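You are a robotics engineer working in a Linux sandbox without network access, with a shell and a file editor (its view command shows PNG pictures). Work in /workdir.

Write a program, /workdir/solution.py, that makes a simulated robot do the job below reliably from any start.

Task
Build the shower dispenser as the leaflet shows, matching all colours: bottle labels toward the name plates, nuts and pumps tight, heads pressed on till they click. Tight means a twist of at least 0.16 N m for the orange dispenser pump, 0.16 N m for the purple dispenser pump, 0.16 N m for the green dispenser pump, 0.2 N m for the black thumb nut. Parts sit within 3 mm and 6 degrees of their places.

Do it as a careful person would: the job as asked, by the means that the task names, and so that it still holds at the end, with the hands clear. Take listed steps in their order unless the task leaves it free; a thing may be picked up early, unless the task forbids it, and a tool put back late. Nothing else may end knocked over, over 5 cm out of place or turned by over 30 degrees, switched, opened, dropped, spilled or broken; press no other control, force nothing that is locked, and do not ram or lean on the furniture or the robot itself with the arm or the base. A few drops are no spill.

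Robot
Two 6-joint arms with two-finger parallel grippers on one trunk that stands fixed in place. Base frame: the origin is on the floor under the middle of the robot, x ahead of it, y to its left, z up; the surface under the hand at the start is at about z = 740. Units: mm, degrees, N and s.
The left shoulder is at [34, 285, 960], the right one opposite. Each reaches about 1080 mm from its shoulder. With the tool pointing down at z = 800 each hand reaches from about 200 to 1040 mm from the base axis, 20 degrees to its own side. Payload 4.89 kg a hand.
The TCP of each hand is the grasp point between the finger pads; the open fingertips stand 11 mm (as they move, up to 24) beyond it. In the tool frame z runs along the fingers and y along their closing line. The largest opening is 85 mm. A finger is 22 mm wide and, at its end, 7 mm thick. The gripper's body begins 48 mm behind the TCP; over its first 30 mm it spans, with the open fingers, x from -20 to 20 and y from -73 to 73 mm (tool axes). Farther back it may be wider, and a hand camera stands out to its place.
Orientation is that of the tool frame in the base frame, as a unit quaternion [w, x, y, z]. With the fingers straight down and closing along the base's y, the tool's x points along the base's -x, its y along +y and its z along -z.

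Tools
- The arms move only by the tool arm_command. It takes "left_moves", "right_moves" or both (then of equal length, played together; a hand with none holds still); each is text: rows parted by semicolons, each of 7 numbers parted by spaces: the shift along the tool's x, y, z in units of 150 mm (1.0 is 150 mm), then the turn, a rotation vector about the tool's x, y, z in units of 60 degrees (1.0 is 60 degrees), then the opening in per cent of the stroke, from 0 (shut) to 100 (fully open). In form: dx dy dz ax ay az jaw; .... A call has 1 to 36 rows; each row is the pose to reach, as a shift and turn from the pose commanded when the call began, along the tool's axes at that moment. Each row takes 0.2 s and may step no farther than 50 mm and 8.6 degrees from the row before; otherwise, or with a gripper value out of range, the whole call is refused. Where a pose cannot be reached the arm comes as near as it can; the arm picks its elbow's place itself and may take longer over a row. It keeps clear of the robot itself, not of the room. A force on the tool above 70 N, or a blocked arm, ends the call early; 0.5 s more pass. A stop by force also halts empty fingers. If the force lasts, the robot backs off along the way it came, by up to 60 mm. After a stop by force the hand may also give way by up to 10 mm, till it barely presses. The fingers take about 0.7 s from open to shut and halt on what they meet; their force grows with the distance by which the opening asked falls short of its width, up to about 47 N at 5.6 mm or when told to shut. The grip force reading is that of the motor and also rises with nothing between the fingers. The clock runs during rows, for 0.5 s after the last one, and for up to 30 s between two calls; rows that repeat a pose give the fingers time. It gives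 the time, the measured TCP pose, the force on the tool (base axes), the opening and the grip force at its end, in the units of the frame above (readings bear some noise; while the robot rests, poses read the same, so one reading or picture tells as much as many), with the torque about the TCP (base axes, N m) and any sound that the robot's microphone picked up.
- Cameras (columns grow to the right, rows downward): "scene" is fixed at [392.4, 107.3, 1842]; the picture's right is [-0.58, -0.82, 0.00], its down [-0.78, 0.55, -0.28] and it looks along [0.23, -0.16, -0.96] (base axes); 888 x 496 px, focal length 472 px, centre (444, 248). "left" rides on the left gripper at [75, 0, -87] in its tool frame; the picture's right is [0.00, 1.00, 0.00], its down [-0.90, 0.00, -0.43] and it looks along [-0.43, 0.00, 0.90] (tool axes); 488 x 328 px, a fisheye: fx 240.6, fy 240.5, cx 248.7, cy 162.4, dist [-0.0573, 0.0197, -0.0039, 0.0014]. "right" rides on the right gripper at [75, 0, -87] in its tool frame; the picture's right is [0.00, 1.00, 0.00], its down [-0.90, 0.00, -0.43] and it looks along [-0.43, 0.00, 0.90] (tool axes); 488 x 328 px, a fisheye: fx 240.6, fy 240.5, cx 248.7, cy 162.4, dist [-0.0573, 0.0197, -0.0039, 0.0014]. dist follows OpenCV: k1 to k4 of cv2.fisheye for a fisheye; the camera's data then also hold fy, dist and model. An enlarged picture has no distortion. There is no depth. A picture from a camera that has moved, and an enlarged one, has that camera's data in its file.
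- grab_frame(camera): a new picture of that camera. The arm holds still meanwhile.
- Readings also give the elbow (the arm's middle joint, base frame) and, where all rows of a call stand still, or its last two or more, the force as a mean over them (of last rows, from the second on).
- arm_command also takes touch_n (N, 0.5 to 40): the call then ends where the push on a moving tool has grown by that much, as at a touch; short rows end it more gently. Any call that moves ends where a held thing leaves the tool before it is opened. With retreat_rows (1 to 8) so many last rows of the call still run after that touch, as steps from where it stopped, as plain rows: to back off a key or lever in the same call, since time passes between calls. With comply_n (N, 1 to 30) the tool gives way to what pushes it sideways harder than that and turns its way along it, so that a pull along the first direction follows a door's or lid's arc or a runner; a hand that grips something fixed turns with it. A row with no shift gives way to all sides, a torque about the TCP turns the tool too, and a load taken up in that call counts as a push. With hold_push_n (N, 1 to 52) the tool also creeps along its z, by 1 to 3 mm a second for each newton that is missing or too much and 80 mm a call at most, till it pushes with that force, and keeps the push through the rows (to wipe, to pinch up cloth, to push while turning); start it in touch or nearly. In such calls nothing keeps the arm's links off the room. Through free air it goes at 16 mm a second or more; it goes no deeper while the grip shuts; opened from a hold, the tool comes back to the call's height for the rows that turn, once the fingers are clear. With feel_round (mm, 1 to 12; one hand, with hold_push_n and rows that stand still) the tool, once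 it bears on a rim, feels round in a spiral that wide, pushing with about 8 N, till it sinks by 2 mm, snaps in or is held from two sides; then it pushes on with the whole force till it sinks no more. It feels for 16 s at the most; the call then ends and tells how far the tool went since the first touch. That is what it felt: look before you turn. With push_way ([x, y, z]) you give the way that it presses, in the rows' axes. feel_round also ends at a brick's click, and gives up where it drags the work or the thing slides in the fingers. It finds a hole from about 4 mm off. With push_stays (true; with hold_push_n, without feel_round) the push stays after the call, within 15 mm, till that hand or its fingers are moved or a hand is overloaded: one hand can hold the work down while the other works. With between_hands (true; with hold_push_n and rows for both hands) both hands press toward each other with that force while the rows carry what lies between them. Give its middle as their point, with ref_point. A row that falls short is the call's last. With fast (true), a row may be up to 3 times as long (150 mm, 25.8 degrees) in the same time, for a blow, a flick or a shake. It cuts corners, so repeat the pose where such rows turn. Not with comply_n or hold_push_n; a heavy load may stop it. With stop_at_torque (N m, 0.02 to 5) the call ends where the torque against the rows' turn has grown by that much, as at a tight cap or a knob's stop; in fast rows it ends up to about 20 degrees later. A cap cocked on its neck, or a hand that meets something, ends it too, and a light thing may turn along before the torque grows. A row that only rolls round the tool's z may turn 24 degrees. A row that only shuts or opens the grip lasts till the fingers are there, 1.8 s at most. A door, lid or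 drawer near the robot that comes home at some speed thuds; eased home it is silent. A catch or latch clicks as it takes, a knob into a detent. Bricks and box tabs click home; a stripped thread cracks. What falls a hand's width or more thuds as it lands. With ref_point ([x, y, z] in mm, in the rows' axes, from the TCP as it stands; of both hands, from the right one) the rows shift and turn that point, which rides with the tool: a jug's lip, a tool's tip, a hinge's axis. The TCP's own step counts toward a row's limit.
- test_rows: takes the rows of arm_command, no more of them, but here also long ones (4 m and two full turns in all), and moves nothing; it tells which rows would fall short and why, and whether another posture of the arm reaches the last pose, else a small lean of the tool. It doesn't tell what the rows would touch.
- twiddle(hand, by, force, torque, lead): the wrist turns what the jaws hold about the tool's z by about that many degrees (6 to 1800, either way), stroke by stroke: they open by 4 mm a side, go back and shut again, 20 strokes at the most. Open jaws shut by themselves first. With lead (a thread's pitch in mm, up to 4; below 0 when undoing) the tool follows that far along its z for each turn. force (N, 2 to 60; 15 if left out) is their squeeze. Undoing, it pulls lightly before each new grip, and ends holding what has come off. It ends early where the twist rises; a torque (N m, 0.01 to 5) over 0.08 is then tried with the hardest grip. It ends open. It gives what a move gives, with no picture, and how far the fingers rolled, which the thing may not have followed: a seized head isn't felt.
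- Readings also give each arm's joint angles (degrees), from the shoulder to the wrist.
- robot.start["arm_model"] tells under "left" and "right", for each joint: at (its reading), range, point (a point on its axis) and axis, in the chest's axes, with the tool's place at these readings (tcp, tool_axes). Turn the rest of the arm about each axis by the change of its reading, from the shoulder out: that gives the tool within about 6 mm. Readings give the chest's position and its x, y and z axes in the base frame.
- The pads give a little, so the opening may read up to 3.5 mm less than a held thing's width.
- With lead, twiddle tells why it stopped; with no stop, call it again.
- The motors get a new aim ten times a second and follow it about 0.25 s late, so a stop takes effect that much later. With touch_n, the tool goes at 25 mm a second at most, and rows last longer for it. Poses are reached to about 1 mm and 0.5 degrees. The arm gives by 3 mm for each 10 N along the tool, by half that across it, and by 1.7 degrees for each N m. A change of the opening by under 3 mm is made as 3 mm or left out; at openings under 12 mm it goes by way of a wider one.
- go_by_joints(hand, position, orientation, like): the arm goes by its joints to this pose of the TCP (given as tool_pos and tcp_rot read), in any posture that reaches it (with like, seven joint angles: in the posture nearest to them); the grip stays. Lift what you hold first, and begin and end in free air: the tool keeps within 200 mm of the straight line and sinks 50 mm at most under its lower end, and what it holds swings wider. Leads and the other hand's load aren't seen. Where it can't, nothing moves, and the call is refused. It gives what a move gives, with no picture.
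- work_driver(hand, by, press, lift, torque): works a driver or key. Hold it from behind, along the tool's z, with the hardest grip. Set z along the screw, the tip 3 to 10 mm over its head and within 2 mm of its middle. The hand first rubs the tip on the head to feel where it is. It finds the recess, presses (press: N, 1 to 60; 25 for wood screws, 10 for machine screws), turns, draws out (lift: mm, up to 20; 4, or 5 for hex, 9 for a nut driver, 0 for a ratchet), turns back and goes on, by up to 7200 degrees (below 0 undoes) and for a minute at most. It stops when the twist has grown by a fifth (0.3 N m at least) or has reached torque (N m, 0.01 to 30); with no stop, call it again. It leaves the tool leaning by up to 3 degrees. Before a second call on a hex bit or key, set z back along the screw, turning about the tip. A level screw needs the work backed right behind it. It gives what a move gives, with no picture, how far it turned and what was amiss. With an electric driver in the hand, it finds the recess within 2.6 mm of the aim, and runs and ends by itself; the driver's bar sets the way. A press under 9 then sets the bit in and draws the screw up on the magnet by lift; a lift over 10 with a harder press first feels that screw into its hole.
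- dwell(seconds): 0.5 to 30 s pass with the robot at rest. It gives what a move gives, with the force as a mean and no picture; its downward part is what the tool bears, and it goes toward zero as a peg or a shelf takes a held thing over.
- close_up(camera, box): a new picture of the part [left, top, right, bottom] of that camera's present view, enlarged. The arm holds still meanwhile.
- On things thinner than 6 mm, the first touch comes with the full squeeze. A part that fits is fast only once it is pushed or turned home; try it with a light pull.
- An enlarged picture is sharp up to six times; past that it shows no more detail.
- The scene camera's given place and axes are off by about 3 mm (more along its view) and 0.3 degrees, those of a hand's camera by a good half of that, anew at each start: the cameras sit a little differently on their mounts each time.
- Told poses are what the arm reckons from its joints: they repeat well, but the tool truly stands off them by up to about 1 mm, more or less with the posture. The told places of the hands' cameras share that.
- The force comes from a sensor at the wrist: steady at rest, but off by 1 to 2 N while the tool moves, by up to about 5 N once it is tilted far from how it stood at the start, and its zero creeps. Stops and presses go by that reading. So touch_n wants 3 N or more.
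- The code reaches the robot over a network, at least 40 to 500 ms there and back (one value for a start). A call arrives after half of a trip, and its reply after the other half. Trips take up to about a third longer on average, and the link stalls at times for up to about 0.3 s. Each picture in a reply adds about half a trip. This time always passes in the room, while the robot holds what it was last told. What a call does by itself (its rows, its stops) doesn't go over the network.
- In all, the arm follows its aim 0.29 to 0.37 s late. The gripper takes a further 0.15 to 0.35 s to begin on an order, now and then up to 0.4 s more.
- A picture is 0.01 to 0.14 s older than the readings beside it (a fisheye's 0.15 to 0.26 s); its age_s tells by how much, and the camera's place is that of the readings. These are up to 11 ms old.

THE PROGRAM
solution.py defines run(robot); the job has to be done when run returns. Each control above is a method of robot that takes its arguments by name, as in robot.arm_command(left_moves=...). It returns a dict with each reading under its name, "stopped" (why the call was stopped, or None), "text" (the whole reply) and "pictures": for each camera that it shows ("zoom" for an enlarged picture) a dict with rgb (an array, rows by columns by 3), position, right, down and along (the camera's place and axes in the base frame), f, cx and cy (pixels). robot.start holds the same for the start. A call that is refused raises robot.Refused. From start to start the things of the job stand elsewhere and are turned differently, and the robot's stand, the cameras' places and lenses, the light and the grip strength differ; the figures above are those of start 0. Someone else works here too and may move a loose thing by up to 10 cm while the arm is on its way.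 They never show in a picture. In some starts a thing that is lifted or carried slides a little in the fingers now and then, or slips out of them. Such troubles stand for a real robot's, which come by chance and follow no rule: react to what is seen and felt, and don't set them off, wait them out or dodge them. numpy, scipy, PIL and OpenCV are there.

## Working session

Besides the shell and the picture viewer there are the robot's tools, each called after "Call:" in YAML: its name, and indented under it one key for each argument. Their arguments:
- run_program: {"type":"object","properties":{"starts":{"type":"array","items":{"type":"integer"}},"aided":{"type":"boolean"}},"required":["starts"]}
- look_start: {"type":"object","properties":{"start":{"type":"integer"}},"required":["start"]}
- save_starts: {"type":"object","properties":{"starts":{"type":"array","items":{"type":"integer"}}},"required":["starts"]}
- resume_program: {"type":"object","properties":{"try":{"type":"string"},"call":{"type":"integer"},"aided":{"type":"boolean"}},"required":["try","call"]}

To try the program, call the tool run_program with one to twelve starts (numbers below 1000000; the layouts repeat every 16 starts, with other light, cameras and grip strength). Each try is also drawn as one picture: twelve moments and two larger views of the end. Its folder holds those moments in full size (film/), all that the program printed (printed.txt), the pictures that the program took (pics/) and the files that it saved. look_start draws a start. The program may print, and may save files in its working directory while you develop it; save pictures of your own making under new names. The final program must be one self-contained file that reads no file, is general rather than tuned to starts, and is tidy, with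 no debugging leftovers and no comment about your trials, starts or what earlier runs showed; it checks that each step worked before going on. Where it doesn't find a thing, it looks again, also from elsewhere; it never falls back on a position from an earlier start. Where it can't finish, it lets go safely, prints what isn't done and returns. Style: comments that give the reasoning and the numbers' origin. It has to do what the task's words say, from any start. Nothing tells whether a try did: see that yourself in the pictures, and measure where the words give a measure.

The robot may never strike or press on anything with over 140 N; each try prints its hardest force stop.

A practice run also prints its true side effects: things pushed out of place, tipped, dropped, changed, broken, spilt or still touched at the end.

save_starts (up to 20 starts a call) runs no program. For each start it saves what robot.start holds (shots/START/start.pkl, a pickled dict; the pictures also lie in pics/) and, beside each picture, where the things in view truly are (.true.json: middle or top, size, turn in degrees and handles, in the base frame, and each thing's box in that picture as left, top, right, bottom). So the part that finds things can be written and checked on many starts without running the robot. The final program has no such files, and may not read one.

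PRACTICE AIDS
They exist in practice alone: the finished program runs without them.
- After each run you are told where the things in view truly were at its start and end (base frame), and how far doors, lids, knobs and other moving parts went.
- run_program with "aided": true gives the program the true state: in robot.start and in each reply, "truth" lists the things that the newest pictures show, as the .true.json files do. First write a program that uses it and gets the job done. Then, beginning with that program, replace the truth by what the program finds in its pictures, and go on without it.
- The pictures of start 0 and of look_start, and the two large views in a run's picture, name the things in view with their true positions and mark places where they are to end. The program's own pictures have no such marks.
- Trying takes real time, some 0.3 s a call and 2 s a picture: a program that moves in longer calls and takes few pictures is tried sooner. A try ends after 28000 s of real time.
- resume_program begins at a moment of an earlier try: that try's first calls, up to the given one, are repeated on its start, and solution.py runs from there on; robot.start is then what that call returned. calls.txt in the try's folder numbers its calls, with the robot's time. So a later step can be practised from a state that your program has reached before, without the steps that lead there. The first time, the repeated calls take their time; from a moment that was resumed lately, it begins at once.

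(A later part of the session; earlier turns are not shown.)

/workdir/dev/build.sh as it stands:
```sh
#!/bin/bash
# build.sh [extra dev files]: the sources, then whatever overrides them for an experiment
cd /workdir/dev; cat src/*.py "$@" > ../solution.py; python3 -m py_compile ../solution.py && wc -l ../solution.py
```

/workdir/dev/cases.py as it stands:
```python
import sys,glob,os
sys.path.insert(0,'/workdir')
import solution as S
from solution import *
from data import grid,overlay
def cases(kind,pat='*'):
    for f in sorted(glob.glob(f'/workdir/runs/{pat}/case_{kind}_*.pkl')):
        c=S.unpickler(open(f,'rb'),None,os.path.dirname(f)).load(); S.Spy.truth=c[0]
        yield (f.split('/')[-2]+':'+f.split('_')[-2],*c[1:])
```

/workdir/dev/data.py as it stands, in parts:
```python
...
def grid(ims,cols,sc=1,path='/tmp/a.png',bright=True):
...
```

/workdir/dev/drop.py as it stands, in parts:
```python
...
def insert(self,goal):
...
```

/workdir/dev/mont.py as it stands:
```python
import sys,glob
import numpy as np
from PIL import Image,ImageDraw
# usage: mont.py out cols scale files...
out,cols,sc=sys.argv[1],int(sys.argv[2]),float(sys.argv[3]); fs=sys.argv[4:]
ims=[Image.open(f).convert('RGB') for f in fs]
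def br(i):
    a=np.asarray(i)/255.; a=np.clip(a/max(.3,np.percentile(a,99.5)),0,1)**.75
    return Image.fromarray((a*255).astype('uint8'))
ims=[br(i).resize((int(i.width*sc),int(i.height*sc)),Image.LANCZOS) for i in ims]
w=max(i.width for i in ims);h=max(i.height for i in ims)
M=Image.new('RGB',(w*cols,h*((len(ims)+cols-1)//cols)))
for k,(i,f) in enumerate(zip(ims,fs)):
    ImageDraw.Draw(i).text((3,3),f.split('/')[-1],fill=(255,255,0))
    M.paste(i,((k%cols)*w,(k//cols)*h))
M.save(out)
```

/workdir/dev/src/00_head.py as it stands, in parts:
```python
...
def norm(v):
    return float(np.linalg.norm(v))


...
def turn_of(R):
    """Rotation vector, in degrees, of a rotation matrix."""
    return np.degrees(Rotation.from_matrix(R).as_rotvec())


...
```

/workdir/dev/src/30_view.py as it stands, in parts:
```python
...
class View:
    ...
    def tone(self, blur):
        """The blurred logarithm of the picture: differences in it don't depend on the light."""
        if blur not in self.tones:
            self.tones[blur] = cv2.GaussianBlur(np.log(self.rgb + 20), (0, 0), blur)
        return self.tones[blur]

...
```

Call:
resume_program:
  try: "012_start38"
  call: 695
  aided: true

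```text
start 38: the program ran to its end; ended at 2308 s after 13 calls; force stops 0; side effects: none; picture: runs/013_start38/film.png
truly, at the start (base frame, mm): orange dispenser bottle middle [778.0, 121.0, 809.0], turned -90.0 degrees; purple dispenser bottle middle [695.0, 425.0, 762.0], turned 27.0 degrees; green dispenser bottle middle [471.0, 14.0, 809.0], turned 139.0 degrees; dispenser spacer tube middle [635.0, 270.0, 796.0], turned -90.0 degrees; dispenser spacer tube middle [635.0, 190.0, 796.0], turned -90.0 degrees; dispenser lock bar middle [540.0, -40.0, 765.0], turned -90.0 degrees; orange dispenser pump middle [745.0, -320.0, 809.0], turned -90.0 degrees; orange pump head middle [679.0, -364.0, 758.0], turned -135.0 degrees; purple dispenser pump middle [745.0, -386.0, 809.0], turned -90.0 degrees; purple pump head middle [487.0, -381.0, 758.0], turned 127.0 degrees; green dispenser pump middle [745.0, -254.0, 809.0], turned -90.0 degrees; green pump head middle [626.0, -472.0, 749.0], turned 162.0 degrees; black thumb nut middle [767.0, 269.0, 756.0], turned -28.0 degrees; black thumb nut middle [687.0, -285.0, 756.0], turned -174.0 degrees; dispenser parts board middle [635.0, -40.0, 782.0], turned -90.0 degrees; dispenser bracket middle [680.0, -40.0, 809.0], turned -90.0 degrees
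truly, at the end (base frame, mm): orange dispenser bottle middle [680.0, 18.0, 814.0], turned -88.0 degrees; purple dispenser bottle middle [681.0, -40.0, 814.0], turned -90.0 degrees; green dispenser bottle middle [680.0, -98.0, 814.0], turned -88.0 degrees; dispenser spacer tube middle [680.0, 64.0, 801.0], turned -110.0 degrees; dispenser spacer tube middle [680.0, -144.0, 801.0], turned -144.0 degrees; dispenser lock bar middle [680.0, -40.0, 853.0], turned -90.0 degrees; orange dispenser pump middle [680.0, 18.0, 846.0], turned -44.0 degrees; orange pump head middle [664.0, -279.0, 758.0], turned -68.0 degrees; purple dispenser pump middle [681.0, -40.0, 846.0], turned -81.0 degrees; purple pump head middle [605.0, 8.0, 758.0], turned 88.0 degrees; green dispenser pump middle [680.0, -98.0, 846.0], turned -54.0 degrees; green pump head middle [626.0, -472.0, 749.0], turned 162.0 degrees; black thumb nut middle [681.0, 64.0, 864.0], turned -39.0 degrees; black thumb nut middle [680.0, -144.0, 864.0], turned -114.0 degrees; dispenser bracket middle [680.0, -40.0, 809.0], turned -90.0 degrees; dispenser parts board middle [635.0, -40.0, 782.0], turned -90.0 degrees
start [679.8, -39.4, 921.4] [-1.2, -0.4, 1.1] [0.05, -0.13, 0.01] 20.8 []
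push [680.4, -39.0, 920.2] [-1.1, -0.5, 16.7] [-0.04, 0.05, -0.01] 20.8 []
dwell [680.5, -39.0, 920.1] [-1.1, -0.5, 16.3] [-0.02, -0.01, -0.01] 20.8 []
up [680.0, -39.2, 920.1] [0.2, 0.4, 14.2] [-0.02, -0.07, -0.01] 20.8 []
up [680.5, -39.0, 920.1] [-1.0, -0.4, 13.1] [0.01, -0.03, -0.02] 20.8 []
open [680.4, -39.1, 920.4] [0.0, -0.1, 0.7] [0.0, 0.01, -0.01] 29.5 ['heard: thud']
```

```bash
cd /workdir/dev; ls ../runs/013_start38/pics | tail -20; cat > ../solution.py <<'E'
def run(robot):
    def show(tag,r): print(tag,r['right_tool_pos'],r['right_ft_force'],r['right_ft_torque'],r['right_gripper_width'],[l for l in r['text'].split('\n') if l.startswith('heard')])
    def cmd(tag,rows,**k): show(tag,robot.arm_command(right_moves=';'.join(rows),**k))
    def pic(): robot.close_up(camera='right',box=[200,30,300,130])
    show('start',robot.start); pic()
    cmd('push',['0 0 0 0 0 0 0']*8,hold_push_n=16); pic()
    for k in range(3): cmd('up',['0 0 %f 0 0 0 0'%(-1.6/150)]*3)
    pic()
    cmd('open',['0 0 0 0 0 0 35']*2); pic()
    robot.grab_frame(camera='right')
E
```

```text
765_zoom.json
765_zoom.png
766_right.json
766_right.png
768_zoom.json
768_zoom.png
769_right.json
769_right.png
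773_zoom.json
773_zoom.png
774_right.json
774_right.png
776_zoom.json
776_zoom.png
777_right.json
777_right.png
```

Call:
resume_program:
  try: "012_start38"
  call: 695
  aided: true

```text
start 38: the program ran to its end; ended at 2305 s after 10 calls; force stops 0; side effects: none; picture: runs/014_start38/film.png
truly, at the start (base frame, mm): orange dispenser bottle middle [778.0, 121.0, 809.0], turned -90.0 degrees; purple dispenser bottle middle [695.0, 425.0, 762.0], turned 27.0 degrees; green dispenser bottle middle [471.0, 14.0, 809.0], turned 139.0 degrees; dispenser spacer tube middle [635.0, 270.0, 796.0], turned -90.0 degrees; dispenser spacer tube middle [635.0, 190.0, 796.0], turned -90.0 degrees; dispenser lock bar middle [540.0, -40.0, 765.0], turned -90.0 degrees; orange dispenser pump middle [745.0, -320.0, 809.0], turned -90.0 degrees; orange pump head middle [679.0, -364.0, 758.0], turned -135.0 degrees; purple dispenser pump middle [745.0, -386.0, 809.0], turned -90.0 degrees; purple pump head middle [487.0, -381.0, 758.0], turned 127.0 degrees; green dispenser pump middle [745.0, -254.0, 809.0], turned -90.0 degrees; green pump head middle [626.0, -472.0, 749.0], turned 162.0 degrees; black thumb nut middle [767.0, 269.0, 756.0], turned -28.0 degrees; black thumb nut middle [687.0, -285.0, 756.0], turned -174.0 degrees; dispenser parts board middle [635.0, -40.0, 782.0], turned -90.0 degrees; dispenser bracket middle [680.0, -40.0, 809.0], turned -90.0 degrees
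truly, at the end (base frame, mm): orange dispenser bottle middle [680.0, 18.0, 814.0], turned -88.0 degrees; purple dispenser bottle middle [681.0, -40.0, 814.0], turned -90.0 degrees; green dispenser bottle middle [680.0, -98.0, 814.0], turned -88.0 degrees; dispenser spacer tube middle [680.0, 64.0, 801.0], turned -110.0 degrees; dispenser spacer tube middle [680.0, -144.0, 801.0], turned -144.0 degrees; dispenser lock bar middle [680.0, -40.0, 853.0], turned -90.0 degrees; orange dispenser pump middle [680.0, 18.0, 846.0], turned -44.0 degrees; orange pump head middle [664.0, -279.0, 758.0], turned -68.0 degrees; purple dispenser pump middle [681.0, -40.0, 846.0], turned -81.0 degrees; purple pump head middle [565.0, 3.0, 758.0], turned -90.0 degrees; green dispenser pump middle [680.0, -98.0, 846.0], turned -54.0 degrees; green pump head middle [626.0, -472.0, 749.0], turned 162.0 degrees; black thumb nut middle [681.0, 64.0, 864.0], turned -39.0 degrees; black thumb nut middle [680.0, -144.0, 864.0], turned -114.0 degrees; dispenser bracket middle [680.0, -40.0, 809.0], turned -90.0 degrees; dispenser parts board middle [635.0, -40.0, 782.0], turned -90.0 degrees
start [679.8, -39.4, 921.4] [-1.2, -0.4, 1.1] [0.05, -0.13, 0.01] 20.8 []
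push [680.5, -39.0, 920.2] [-2.2, -1.1, 15.5] [0.01, -0.05, -0.01] 20.8 []
up [680.0, -39.2, 920.2] [-0.1, 0.5, 12.2] [-0.02, -0.11, -0.01] 20.8 []
up [680.4, -39.0, 920.2] [-1.1, -0.2, 10.3] [-0.01, -0.08, -0.01] 20.8 []
up [680.1, -39.2, 920.3] [0.0, 0.2, 6.5] [-0.03, -0.04, 0.0] 20.8 []
open [680.2, -39.2, 920.5] [-0.5, 0.0, 0.3] [-0.01, -0.06, -0.01] 29.5 ['heard: thud']
```

```bash
cd /workdir/dev; cd ../runs; ls 014_start38/pics | tail -10 | grep png; python3 ../dev/mont.py /tmp/a.png 4 0.8 013_start38/pics/{765_zoom,768_zoom,773_zoom,776_zoom}.png $(ls 014_start38/pics/*zoom.png | sort -V | tail -4)
```

```text
766_zoom.png
768_zoom.png
772_zoom.png
774_zoom.png
775_right.png
```

View /tmp/a.png

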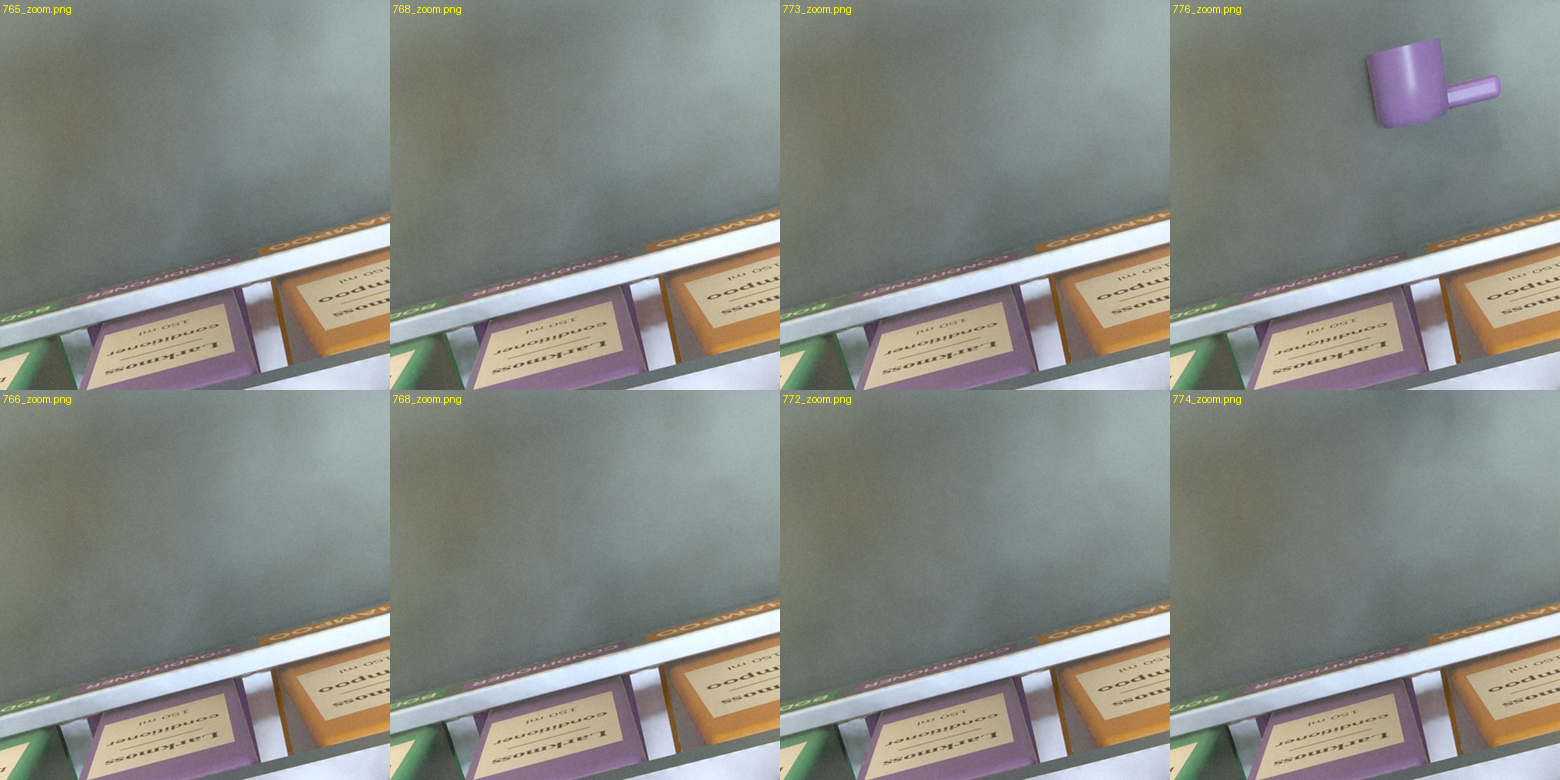

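```bash
cd /workdir/runs; python3 - <<'E'
import cv2,numpy as np
ims=[cv2.imread(f'013_start38/pics/{n}_right.png') for n in (766,769,774,777)]
c=[cv2.resize(i[130:290,170:330],None,fx=4,fy=4,interpolation=cv2.INTER_CUBIC) for i in ims]
cv2.imwrite('/tmp/a.png',np.vstack([np.hstack(c[:2]),np.hstack(c[2:])]))
E
```

```text
(no output)
```

View /tmp/a.png

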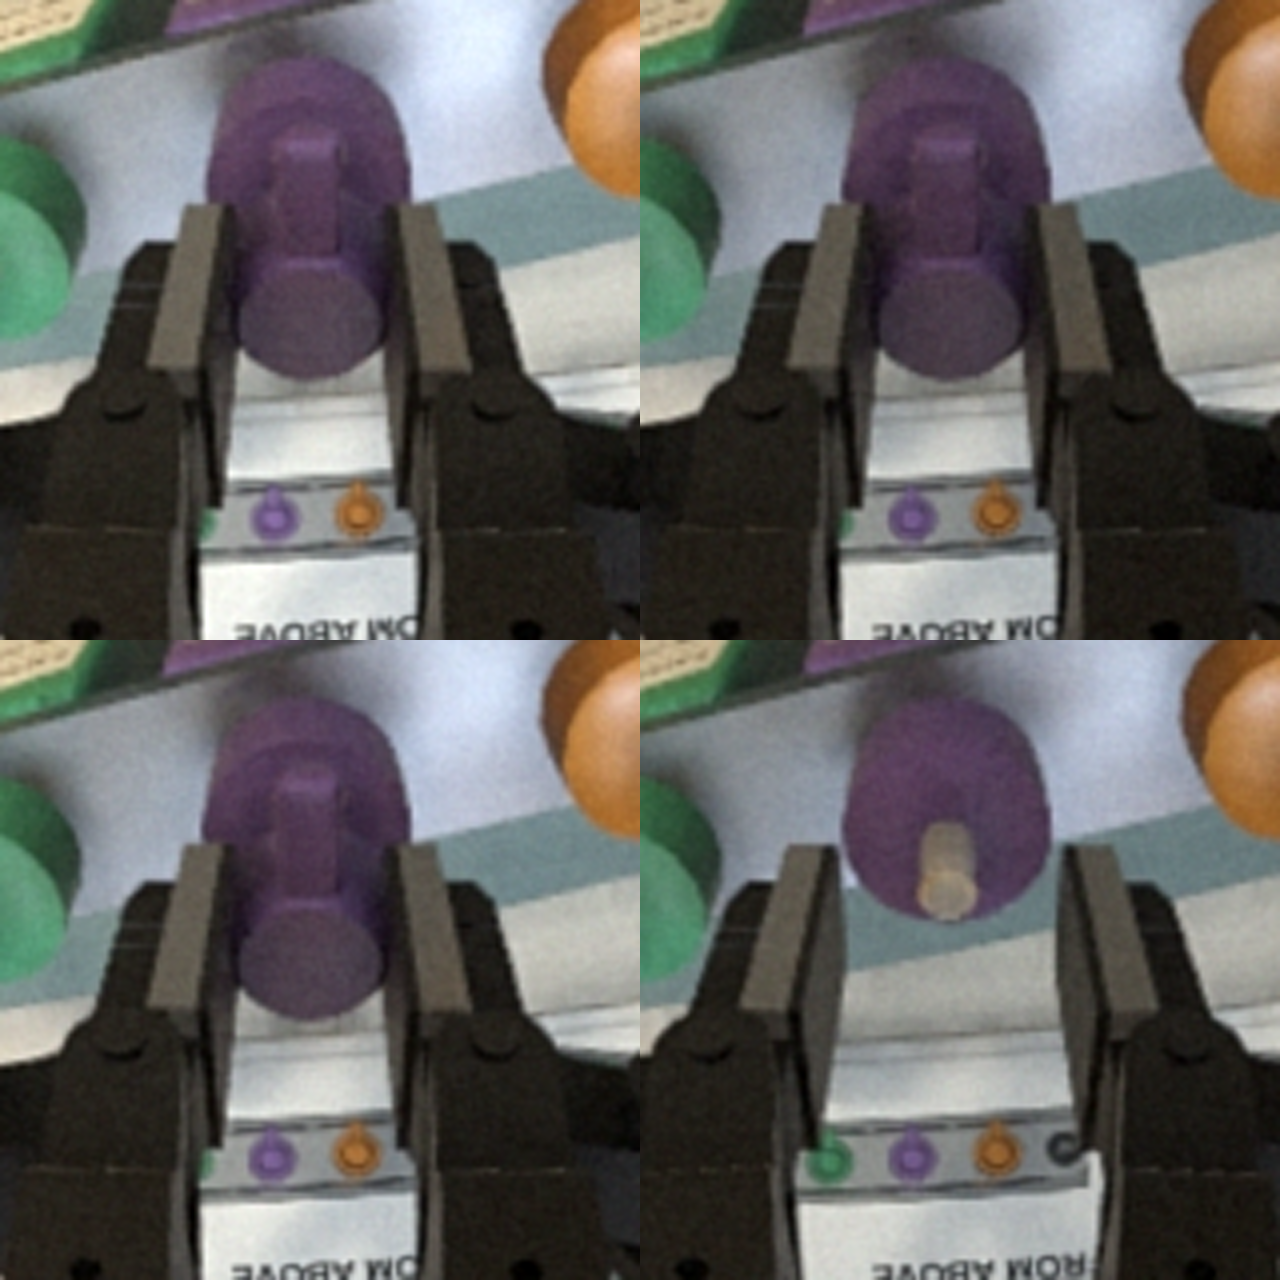

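```bash
cd /workdir/dev; cat > ../solution.py <<'E'
def run(robot):
    def show(tag,r): print(tag,r['right_tool_pos'],r['right_ft_force'],r['right_gripper_width'],[l for l in r['text'].split('\n') if l.startswith('heard')]); return r
    def cmd(tag,rows,**k): return show(tag,robot.arm_command(right_moves=';'.join(rows),**k))
    r=cmd('push',['0 0 0 0 0 0 0']*8,hold_push_n=16)
    for k in range(8):
        if r['right_ft_force'][2]<1.5: break
        r=cmd('up',['0 0 %f 0 0 0 0'%(-max(0.5,0.25*r['right_ft_force'][2])/150)]*3)
    cmd('open',['0 0 0 0 0 0 35']*2)
    robot.grab_frame(camera='right')
E
```

```text
(no output)
```

Call:
resume_program:
  try: "012_start38"
  call: 695

```text
start 38: the program ran to its end; ended at 2304 s after 7 calls; force stops 0; side effects: none; picture: runs/015_start38/film.png
truly, at the start (base frame, mm): orange dispenser bottle middle [778.0, 121.0, 809.0], turned -90.0 degrees; purple dispenser bottle middle [695.0, 425.0, 762.0], turned 27.0 degrees; green dispenser bottle middle [471.0, 14.0, 809.0], turned 139.0 degrees; dispenser spacer tube middle [635.0, 270.0, 796.0], turned -90.0 degrees; dispenser spacer tube middle [635.0, 190.0, 796.0], turned -90.0 degrees; dispenser lock bar middle [540.0, -40.0, 765.0], turned -90.0 degrees; orange dispenser pump middle [745.0, -320.0, 809.0], turned -90.0 degrees; orange pump head middle [679.0, -364.0, 758.0], turned -135.0 degrees; purple dispenser pump middle [745.0, -386.0, 809.0], turned -90.0 degrees; purple pump head middle [487.0, -381.0, 758.0], turned 127.0 degrees; green dispenser pump middle [745.0, -254.0, 809.0], turned -90.0 degrees; green pump head middle [626.0, -472.0, 749.0], turned 162.0 degrees; black thumb nut middle [767.0, 269.0, 756.0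], turned -28.0 degrees; black thumb nut middle [687.0, -285.0, 756.0], turned -174.0 degrees; dispenser parts board middle [635.0, -40.0, 782.0], turned -90.0 degrees; dispenser bracket middle [680.0, -40.0, 809.0], turned -90.0 degrees
truly, at the end (base frame, mm): orange dispenser bottle middle [680.0, 18.0, 814.0], turned -88.0 degrees; purple dispenser bottle middle [681.0, -40.0, 814.0], turned -90.0 degrees; green dispenser bottle middle [680.0, -98.0, 814.0], turned -88.0 degrees; dispenser spacer tube middle [680.0, 64.0, 801.0], turned -110.0 degrees; dispenser spacer tube middle [680.0, -144.0, 801.0], turned -144.0 degrees; dispenser lock bar middle [680.0, -40.0, 853.0], turned -90.0 degrees; orange dispenser pump middle [680.0, 18.0, 846.0], turned -44.0 degrees; orange pump head middle [664.0, -279.0, 758.0], turned -68.0 degrees; purple dispenser pump middle [681.0, -40.0, 846.0], turned -81.0 degrees; purple pump head middle [538.0, -4.0, 758.0], turned 161.0 degrees; green dispenser pump middle [680.0, -98.0, 846.0], turned -54.0 degrees; green pump head middle [626.0, -472.0, 749.0], turned 162.0 degrees; black thumb nut middle [681.0, 64.0, 864.0], turned -39.0 degrees; black thumb nut middle [680.0, -144.0, 864.0], turned -114.0 degrees; dispenser bracket middle [680.0, -40.0, 809.0], turned -90.0 degrees; dispenser parts board middle [635.0, -40.0, 782.0], turned -90.0 degrees
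push [679.9, -38.9, 920.2] [-1.0, -2.0, 16.5] 20.8 []
up [679.9, -39.7, 920.3] [-0.3, 0.3, 9.0] 20.8 []
up [680.1, -39.5, 920.3] [-0.4, -0.4, 5.0] 20.8 []
up [680.1, -39.5, 920.3] [-0.4, -0.2, 3.5] 20.8 []
up [680.1, -39.5, 920.4] [-0.4, -0.1, 1.2] 20.8 []
open [680.1, -39.4, 920.5] [-0.3, -0.2, 0.7] 29.5 ['heard: thud']
```

```bash
cd /workdir/dev; cat > ../solution.py <<'E'
def run(robot):
    def show(tag,r): print(tag,r['right_tool_pos'],r['right_ft_force'],r['right_gripper_width'],[l for l in r['text'].split('\n') if l.startswith('heard')]); return r
    def cmd(tag,rows,**k): return show(tag,robot.arm_command(right_moves=';'.join(rows),**k))
    for f in (16,20,24,28,32,36,40,44):
        r=cmd(f'push{f}',['0 0 0 0 0 0 0']*6,hold_push_n=f)
        if r['right_tool_pos'][2]<916 or 'snap' in r['text']: break
    robot.grab_frame(camera='right')
    cmd('open',['0 0 0 0 0 0 35']*2)
    robot.grab_frame(camera='right')
E
```

```text
(no output)
```

Call:
resume_program:
  try: "012_start38"
  call: 695

```text
start 38: the program ran to its end; ended at 2310 s after 9 calls; force stops 0; side effects: none; picture: runs/016_start38/film.png
truly, at the start (base frame, mm): orange dispenser bottle middle [778.0, 121.0, 809.0], turned -90.0 degrees; purple dispenser bottle middle [695.0, 425.0, 762.0], turned 27.0 degrees; green dispenser bottle middle [471.0, 14.0, 809.0], turned 139.0 degrees; dispenser spacer tube middle [635.0, 270.0, 796.0], turned -90.0 degrees; dispenser spacer tube middle [635.0, 190.0, 796.0], turned -90.0 degrees; dispenser lock bar middle [540.0, -40.0, 765.0], turned -90.0 degrees; orange dispenser pump middle [745.0, -320.0, 809.0], turned -90.0 degrees; orange pump head middle [679.0, -364.0, 758.0], turned -135.0 degrees; purple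 dispenser pump middle [745.0, -386.0, 809.0], turned -90.0 degrees; purple pump head middle [487.0, -381.0, 758.0], turned 127.0 degrees; green dispenser pump middle [745.0, -254.0, 809.0], turned -90.0 degrees; green pump head middle [626.0, -472.0, 749.0], turned 162.0 degrees; black thumb nut middle [767.0, 269.0, 756.0], turned -28.0 degrees; black thumb nut middle [687.0, -285.0, 756.0], turned -174.0 degrees; dispenser parts board middle [635.0, -40.0, 782.0], turned -90.0 degrees; dispenser bracket middle [680.0, -40.0, 809.0], turned -90.0 degrees
truly, at the end (base frame, mm): orange dispenser bottle middle [681.0, 18.0, 814.0], turned -88.0 degrees; purple dispenser bottle middle [681.0, -40.0, 814.0], turned -90.0 degrees; green dispenser bottle middle [680.0, -98.0, 814.0], turned -88.0 degrees; dispenser spacer tube middle [680.0, 64.0, 801.0], turned -110.0 degrees; dispenser spacer tube middle [680.0, -144.0, 801.0], turned -144.0 degrees; dispenser lock bar middle [680.0, -40.0, 853.0], turned -90.0 degrees; orange dispenser pump middle [681.0, 18.0, 846.0], turned -44.0 degrees; orange pump head middle [664.0, -279.0, 758.0], turned -68.0 degrees; purple dispenser pump middle [681.0, -40.0, 846.0], turned -82.0 degrees; purple pump head middle [674.0, -38.0, 900.0], turned -105.0 degrees; green dispenser pump middle [680.0, -98.0, 846.0], turned -54.0 degrees; green pump head middle [626.0, -472.0, 749.0], turned 162.0 degrees; black thumb nut middle [681.0, 64.0, 864.0], turned -39.0 degrees; black thumb nut middle [680.0, -144.0, 864.0], turned -114.0 degrees; dispenser bracket middle [680.0, -40.0, 809.0], turned -90.0 degrees; dispenser parts board middle [635.0, -40.0, 782.0], turned -90.0 degrees
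push16 [679.8, -39.0, 920.2] [-0.4, -1.7, 14.6] 20.8 []
push20 [680.2, -39.3, 919.1] [-1.8, -2.6, 19.7] 20.8 []
push24 [680.3, -39.3, 918.6] [-1.9, -2.7, 24.6] 20.8 []
push28 [680.4, -38.9, 918.0] [-2.3, -2.7, 27.5] 20.8 []
push32 [680.2, -39.1, 916.8] [-2.1, -1.7, 29.9] 20.8 []
push36 [681.1, -39.2, 908.6] [-1.5, -1.0, 30.0] 20.8 []
open [681.2, -39.5, 908.9] [0.1, 0.2, 1.1] 29.5 []
```

```bash
cd /workdir/dev; ./build.sh spy.py hooks.py; cat > /tmp/t.py <<'E'
import sys; sys.path.insert(0,'/workdir/dev')
from cases import *
ims=[]
for st in (44,45,40,33):
    C=list(cases('wide',f'012_start{st}'))
    ref=C[0]
    for c in C[1:]:
        if any(k[1] is None for k in c[4]):
            print(c[0],[(t['name'][10:],t['centre']) for t in c[5] if 'spacer' in t['name'] or 'bar' in t['name']])
            for a,b in list(zip(ref[1],c[1]))[:4]:
                d=b.tone(1)-a.tone(1); print(a.size,b.size,np.round(np.median(d,(0,1)),3),np.round((a.told-b.told)[:3,3],2),np.round(norm(turn_of(a.told[:3,:3].T@b.told[:3,:3])),2))
                d-=np.median(d,(0,1)); ims.append(np.clip(128+d*300,0,255).astype('u1'))
            break
grid(ims,4,0.8,bright=False)
E
python3 /tmp/t.py
```

```text
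2178 ../solution.py
012_start44:0252 [('spacer tube', [735.0, 270.0, 796.0]), ('spacer tube', [676.0, 57.0, 771.0]), ('lock bar', [640.0, -40.0, 765.0])]
[488. 488.] [488. 488.] [-0.043 -0.043 -0.042] [-0.2  1.1  0.7] 0.17
[488. 488.] [488. 488.] [-0.022 -0.021 -0.021] [-0.4  0.   0.3] 0.35
[488. 488.] [488. 488.] [-0.019 -0.019 -0.019] [-1.7 -2.3  0.6] 0.33
[488. 488.] [488. 488.] [0.103 0.102 0.1  ] [ 0.2  0.7 -0.1] 0.33
012_start45:0286 [('spacer tube', [668.0, 243.0, 756.0]), ('spacer tube', [781.0, -144.0, 801.0]), ('lock bar', [640.0, -40.0, 765.0])]
[488. 488.] [488. 488.] [0.09 0.09 0.09] [0.2 1.8 0.3] 0.19
[488. 488.] [488. 488.] [-0.017 -0.018 -0.018] [ 0.3 -1.7 -2.4] 0.78
[488. 488.] [488. 488.] [-0.118 -0.117 -0.117] [-2.7 -3.5 -1.9] 0.27
[488. 488.] [488. 488.] [-0.078 -0.078 -0.078] [ 2.2 -0.1  0. ] 0.56
012_start40:0261 [('spacer tube', [585.0, 420.0, 796.0]), ('spacer tube', [607.0, 205.0, 773.0]), ('lock bar', [490.0, 110.0, 765.0])]
[488. 488.] [488. 488.] [-0.047 -0.047 -0.047] [ 1.7  0.3 -1.2] 0.44
[488. 488.] [488. 488.] [-0.031 -0.031 -0.031] [-0.3 -0.4 -0.5] 0.17
[488. 488.] [488. 488.] [-0.018 -0.018 -0.019] [-0.4 -0.6  0.1] 0.55
[488. 488.] [488. 488.] [0.044 0.044 0.043] [-0.6 -0.9  1. ] 0.22
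012_start33:0232 [('spacer tube', [635.0, 270.0, 796.0]), ('spacer tube', [635.0, 190.0, 796.0]), ('lock bar', [540.0, -40.0, 765.0])]
[488. 488.] [488. 488.] [-0.085 -0.085 -0.085] [0.  0.4 0.2] 0.13
[488. 488.] [488. 488.] [-0.011 -0.011 -0.011] [-1.4  0.3  0.7] 0.53
[488. 488.] [488. 488.] [0.085 0.085 0.084] [-1.  -2.   1.2] 0.47
[488. 488.] [488. 488.] [-0.036 -0.037 -0.038] [-0.1  1.1 -1.9] 0.42
```

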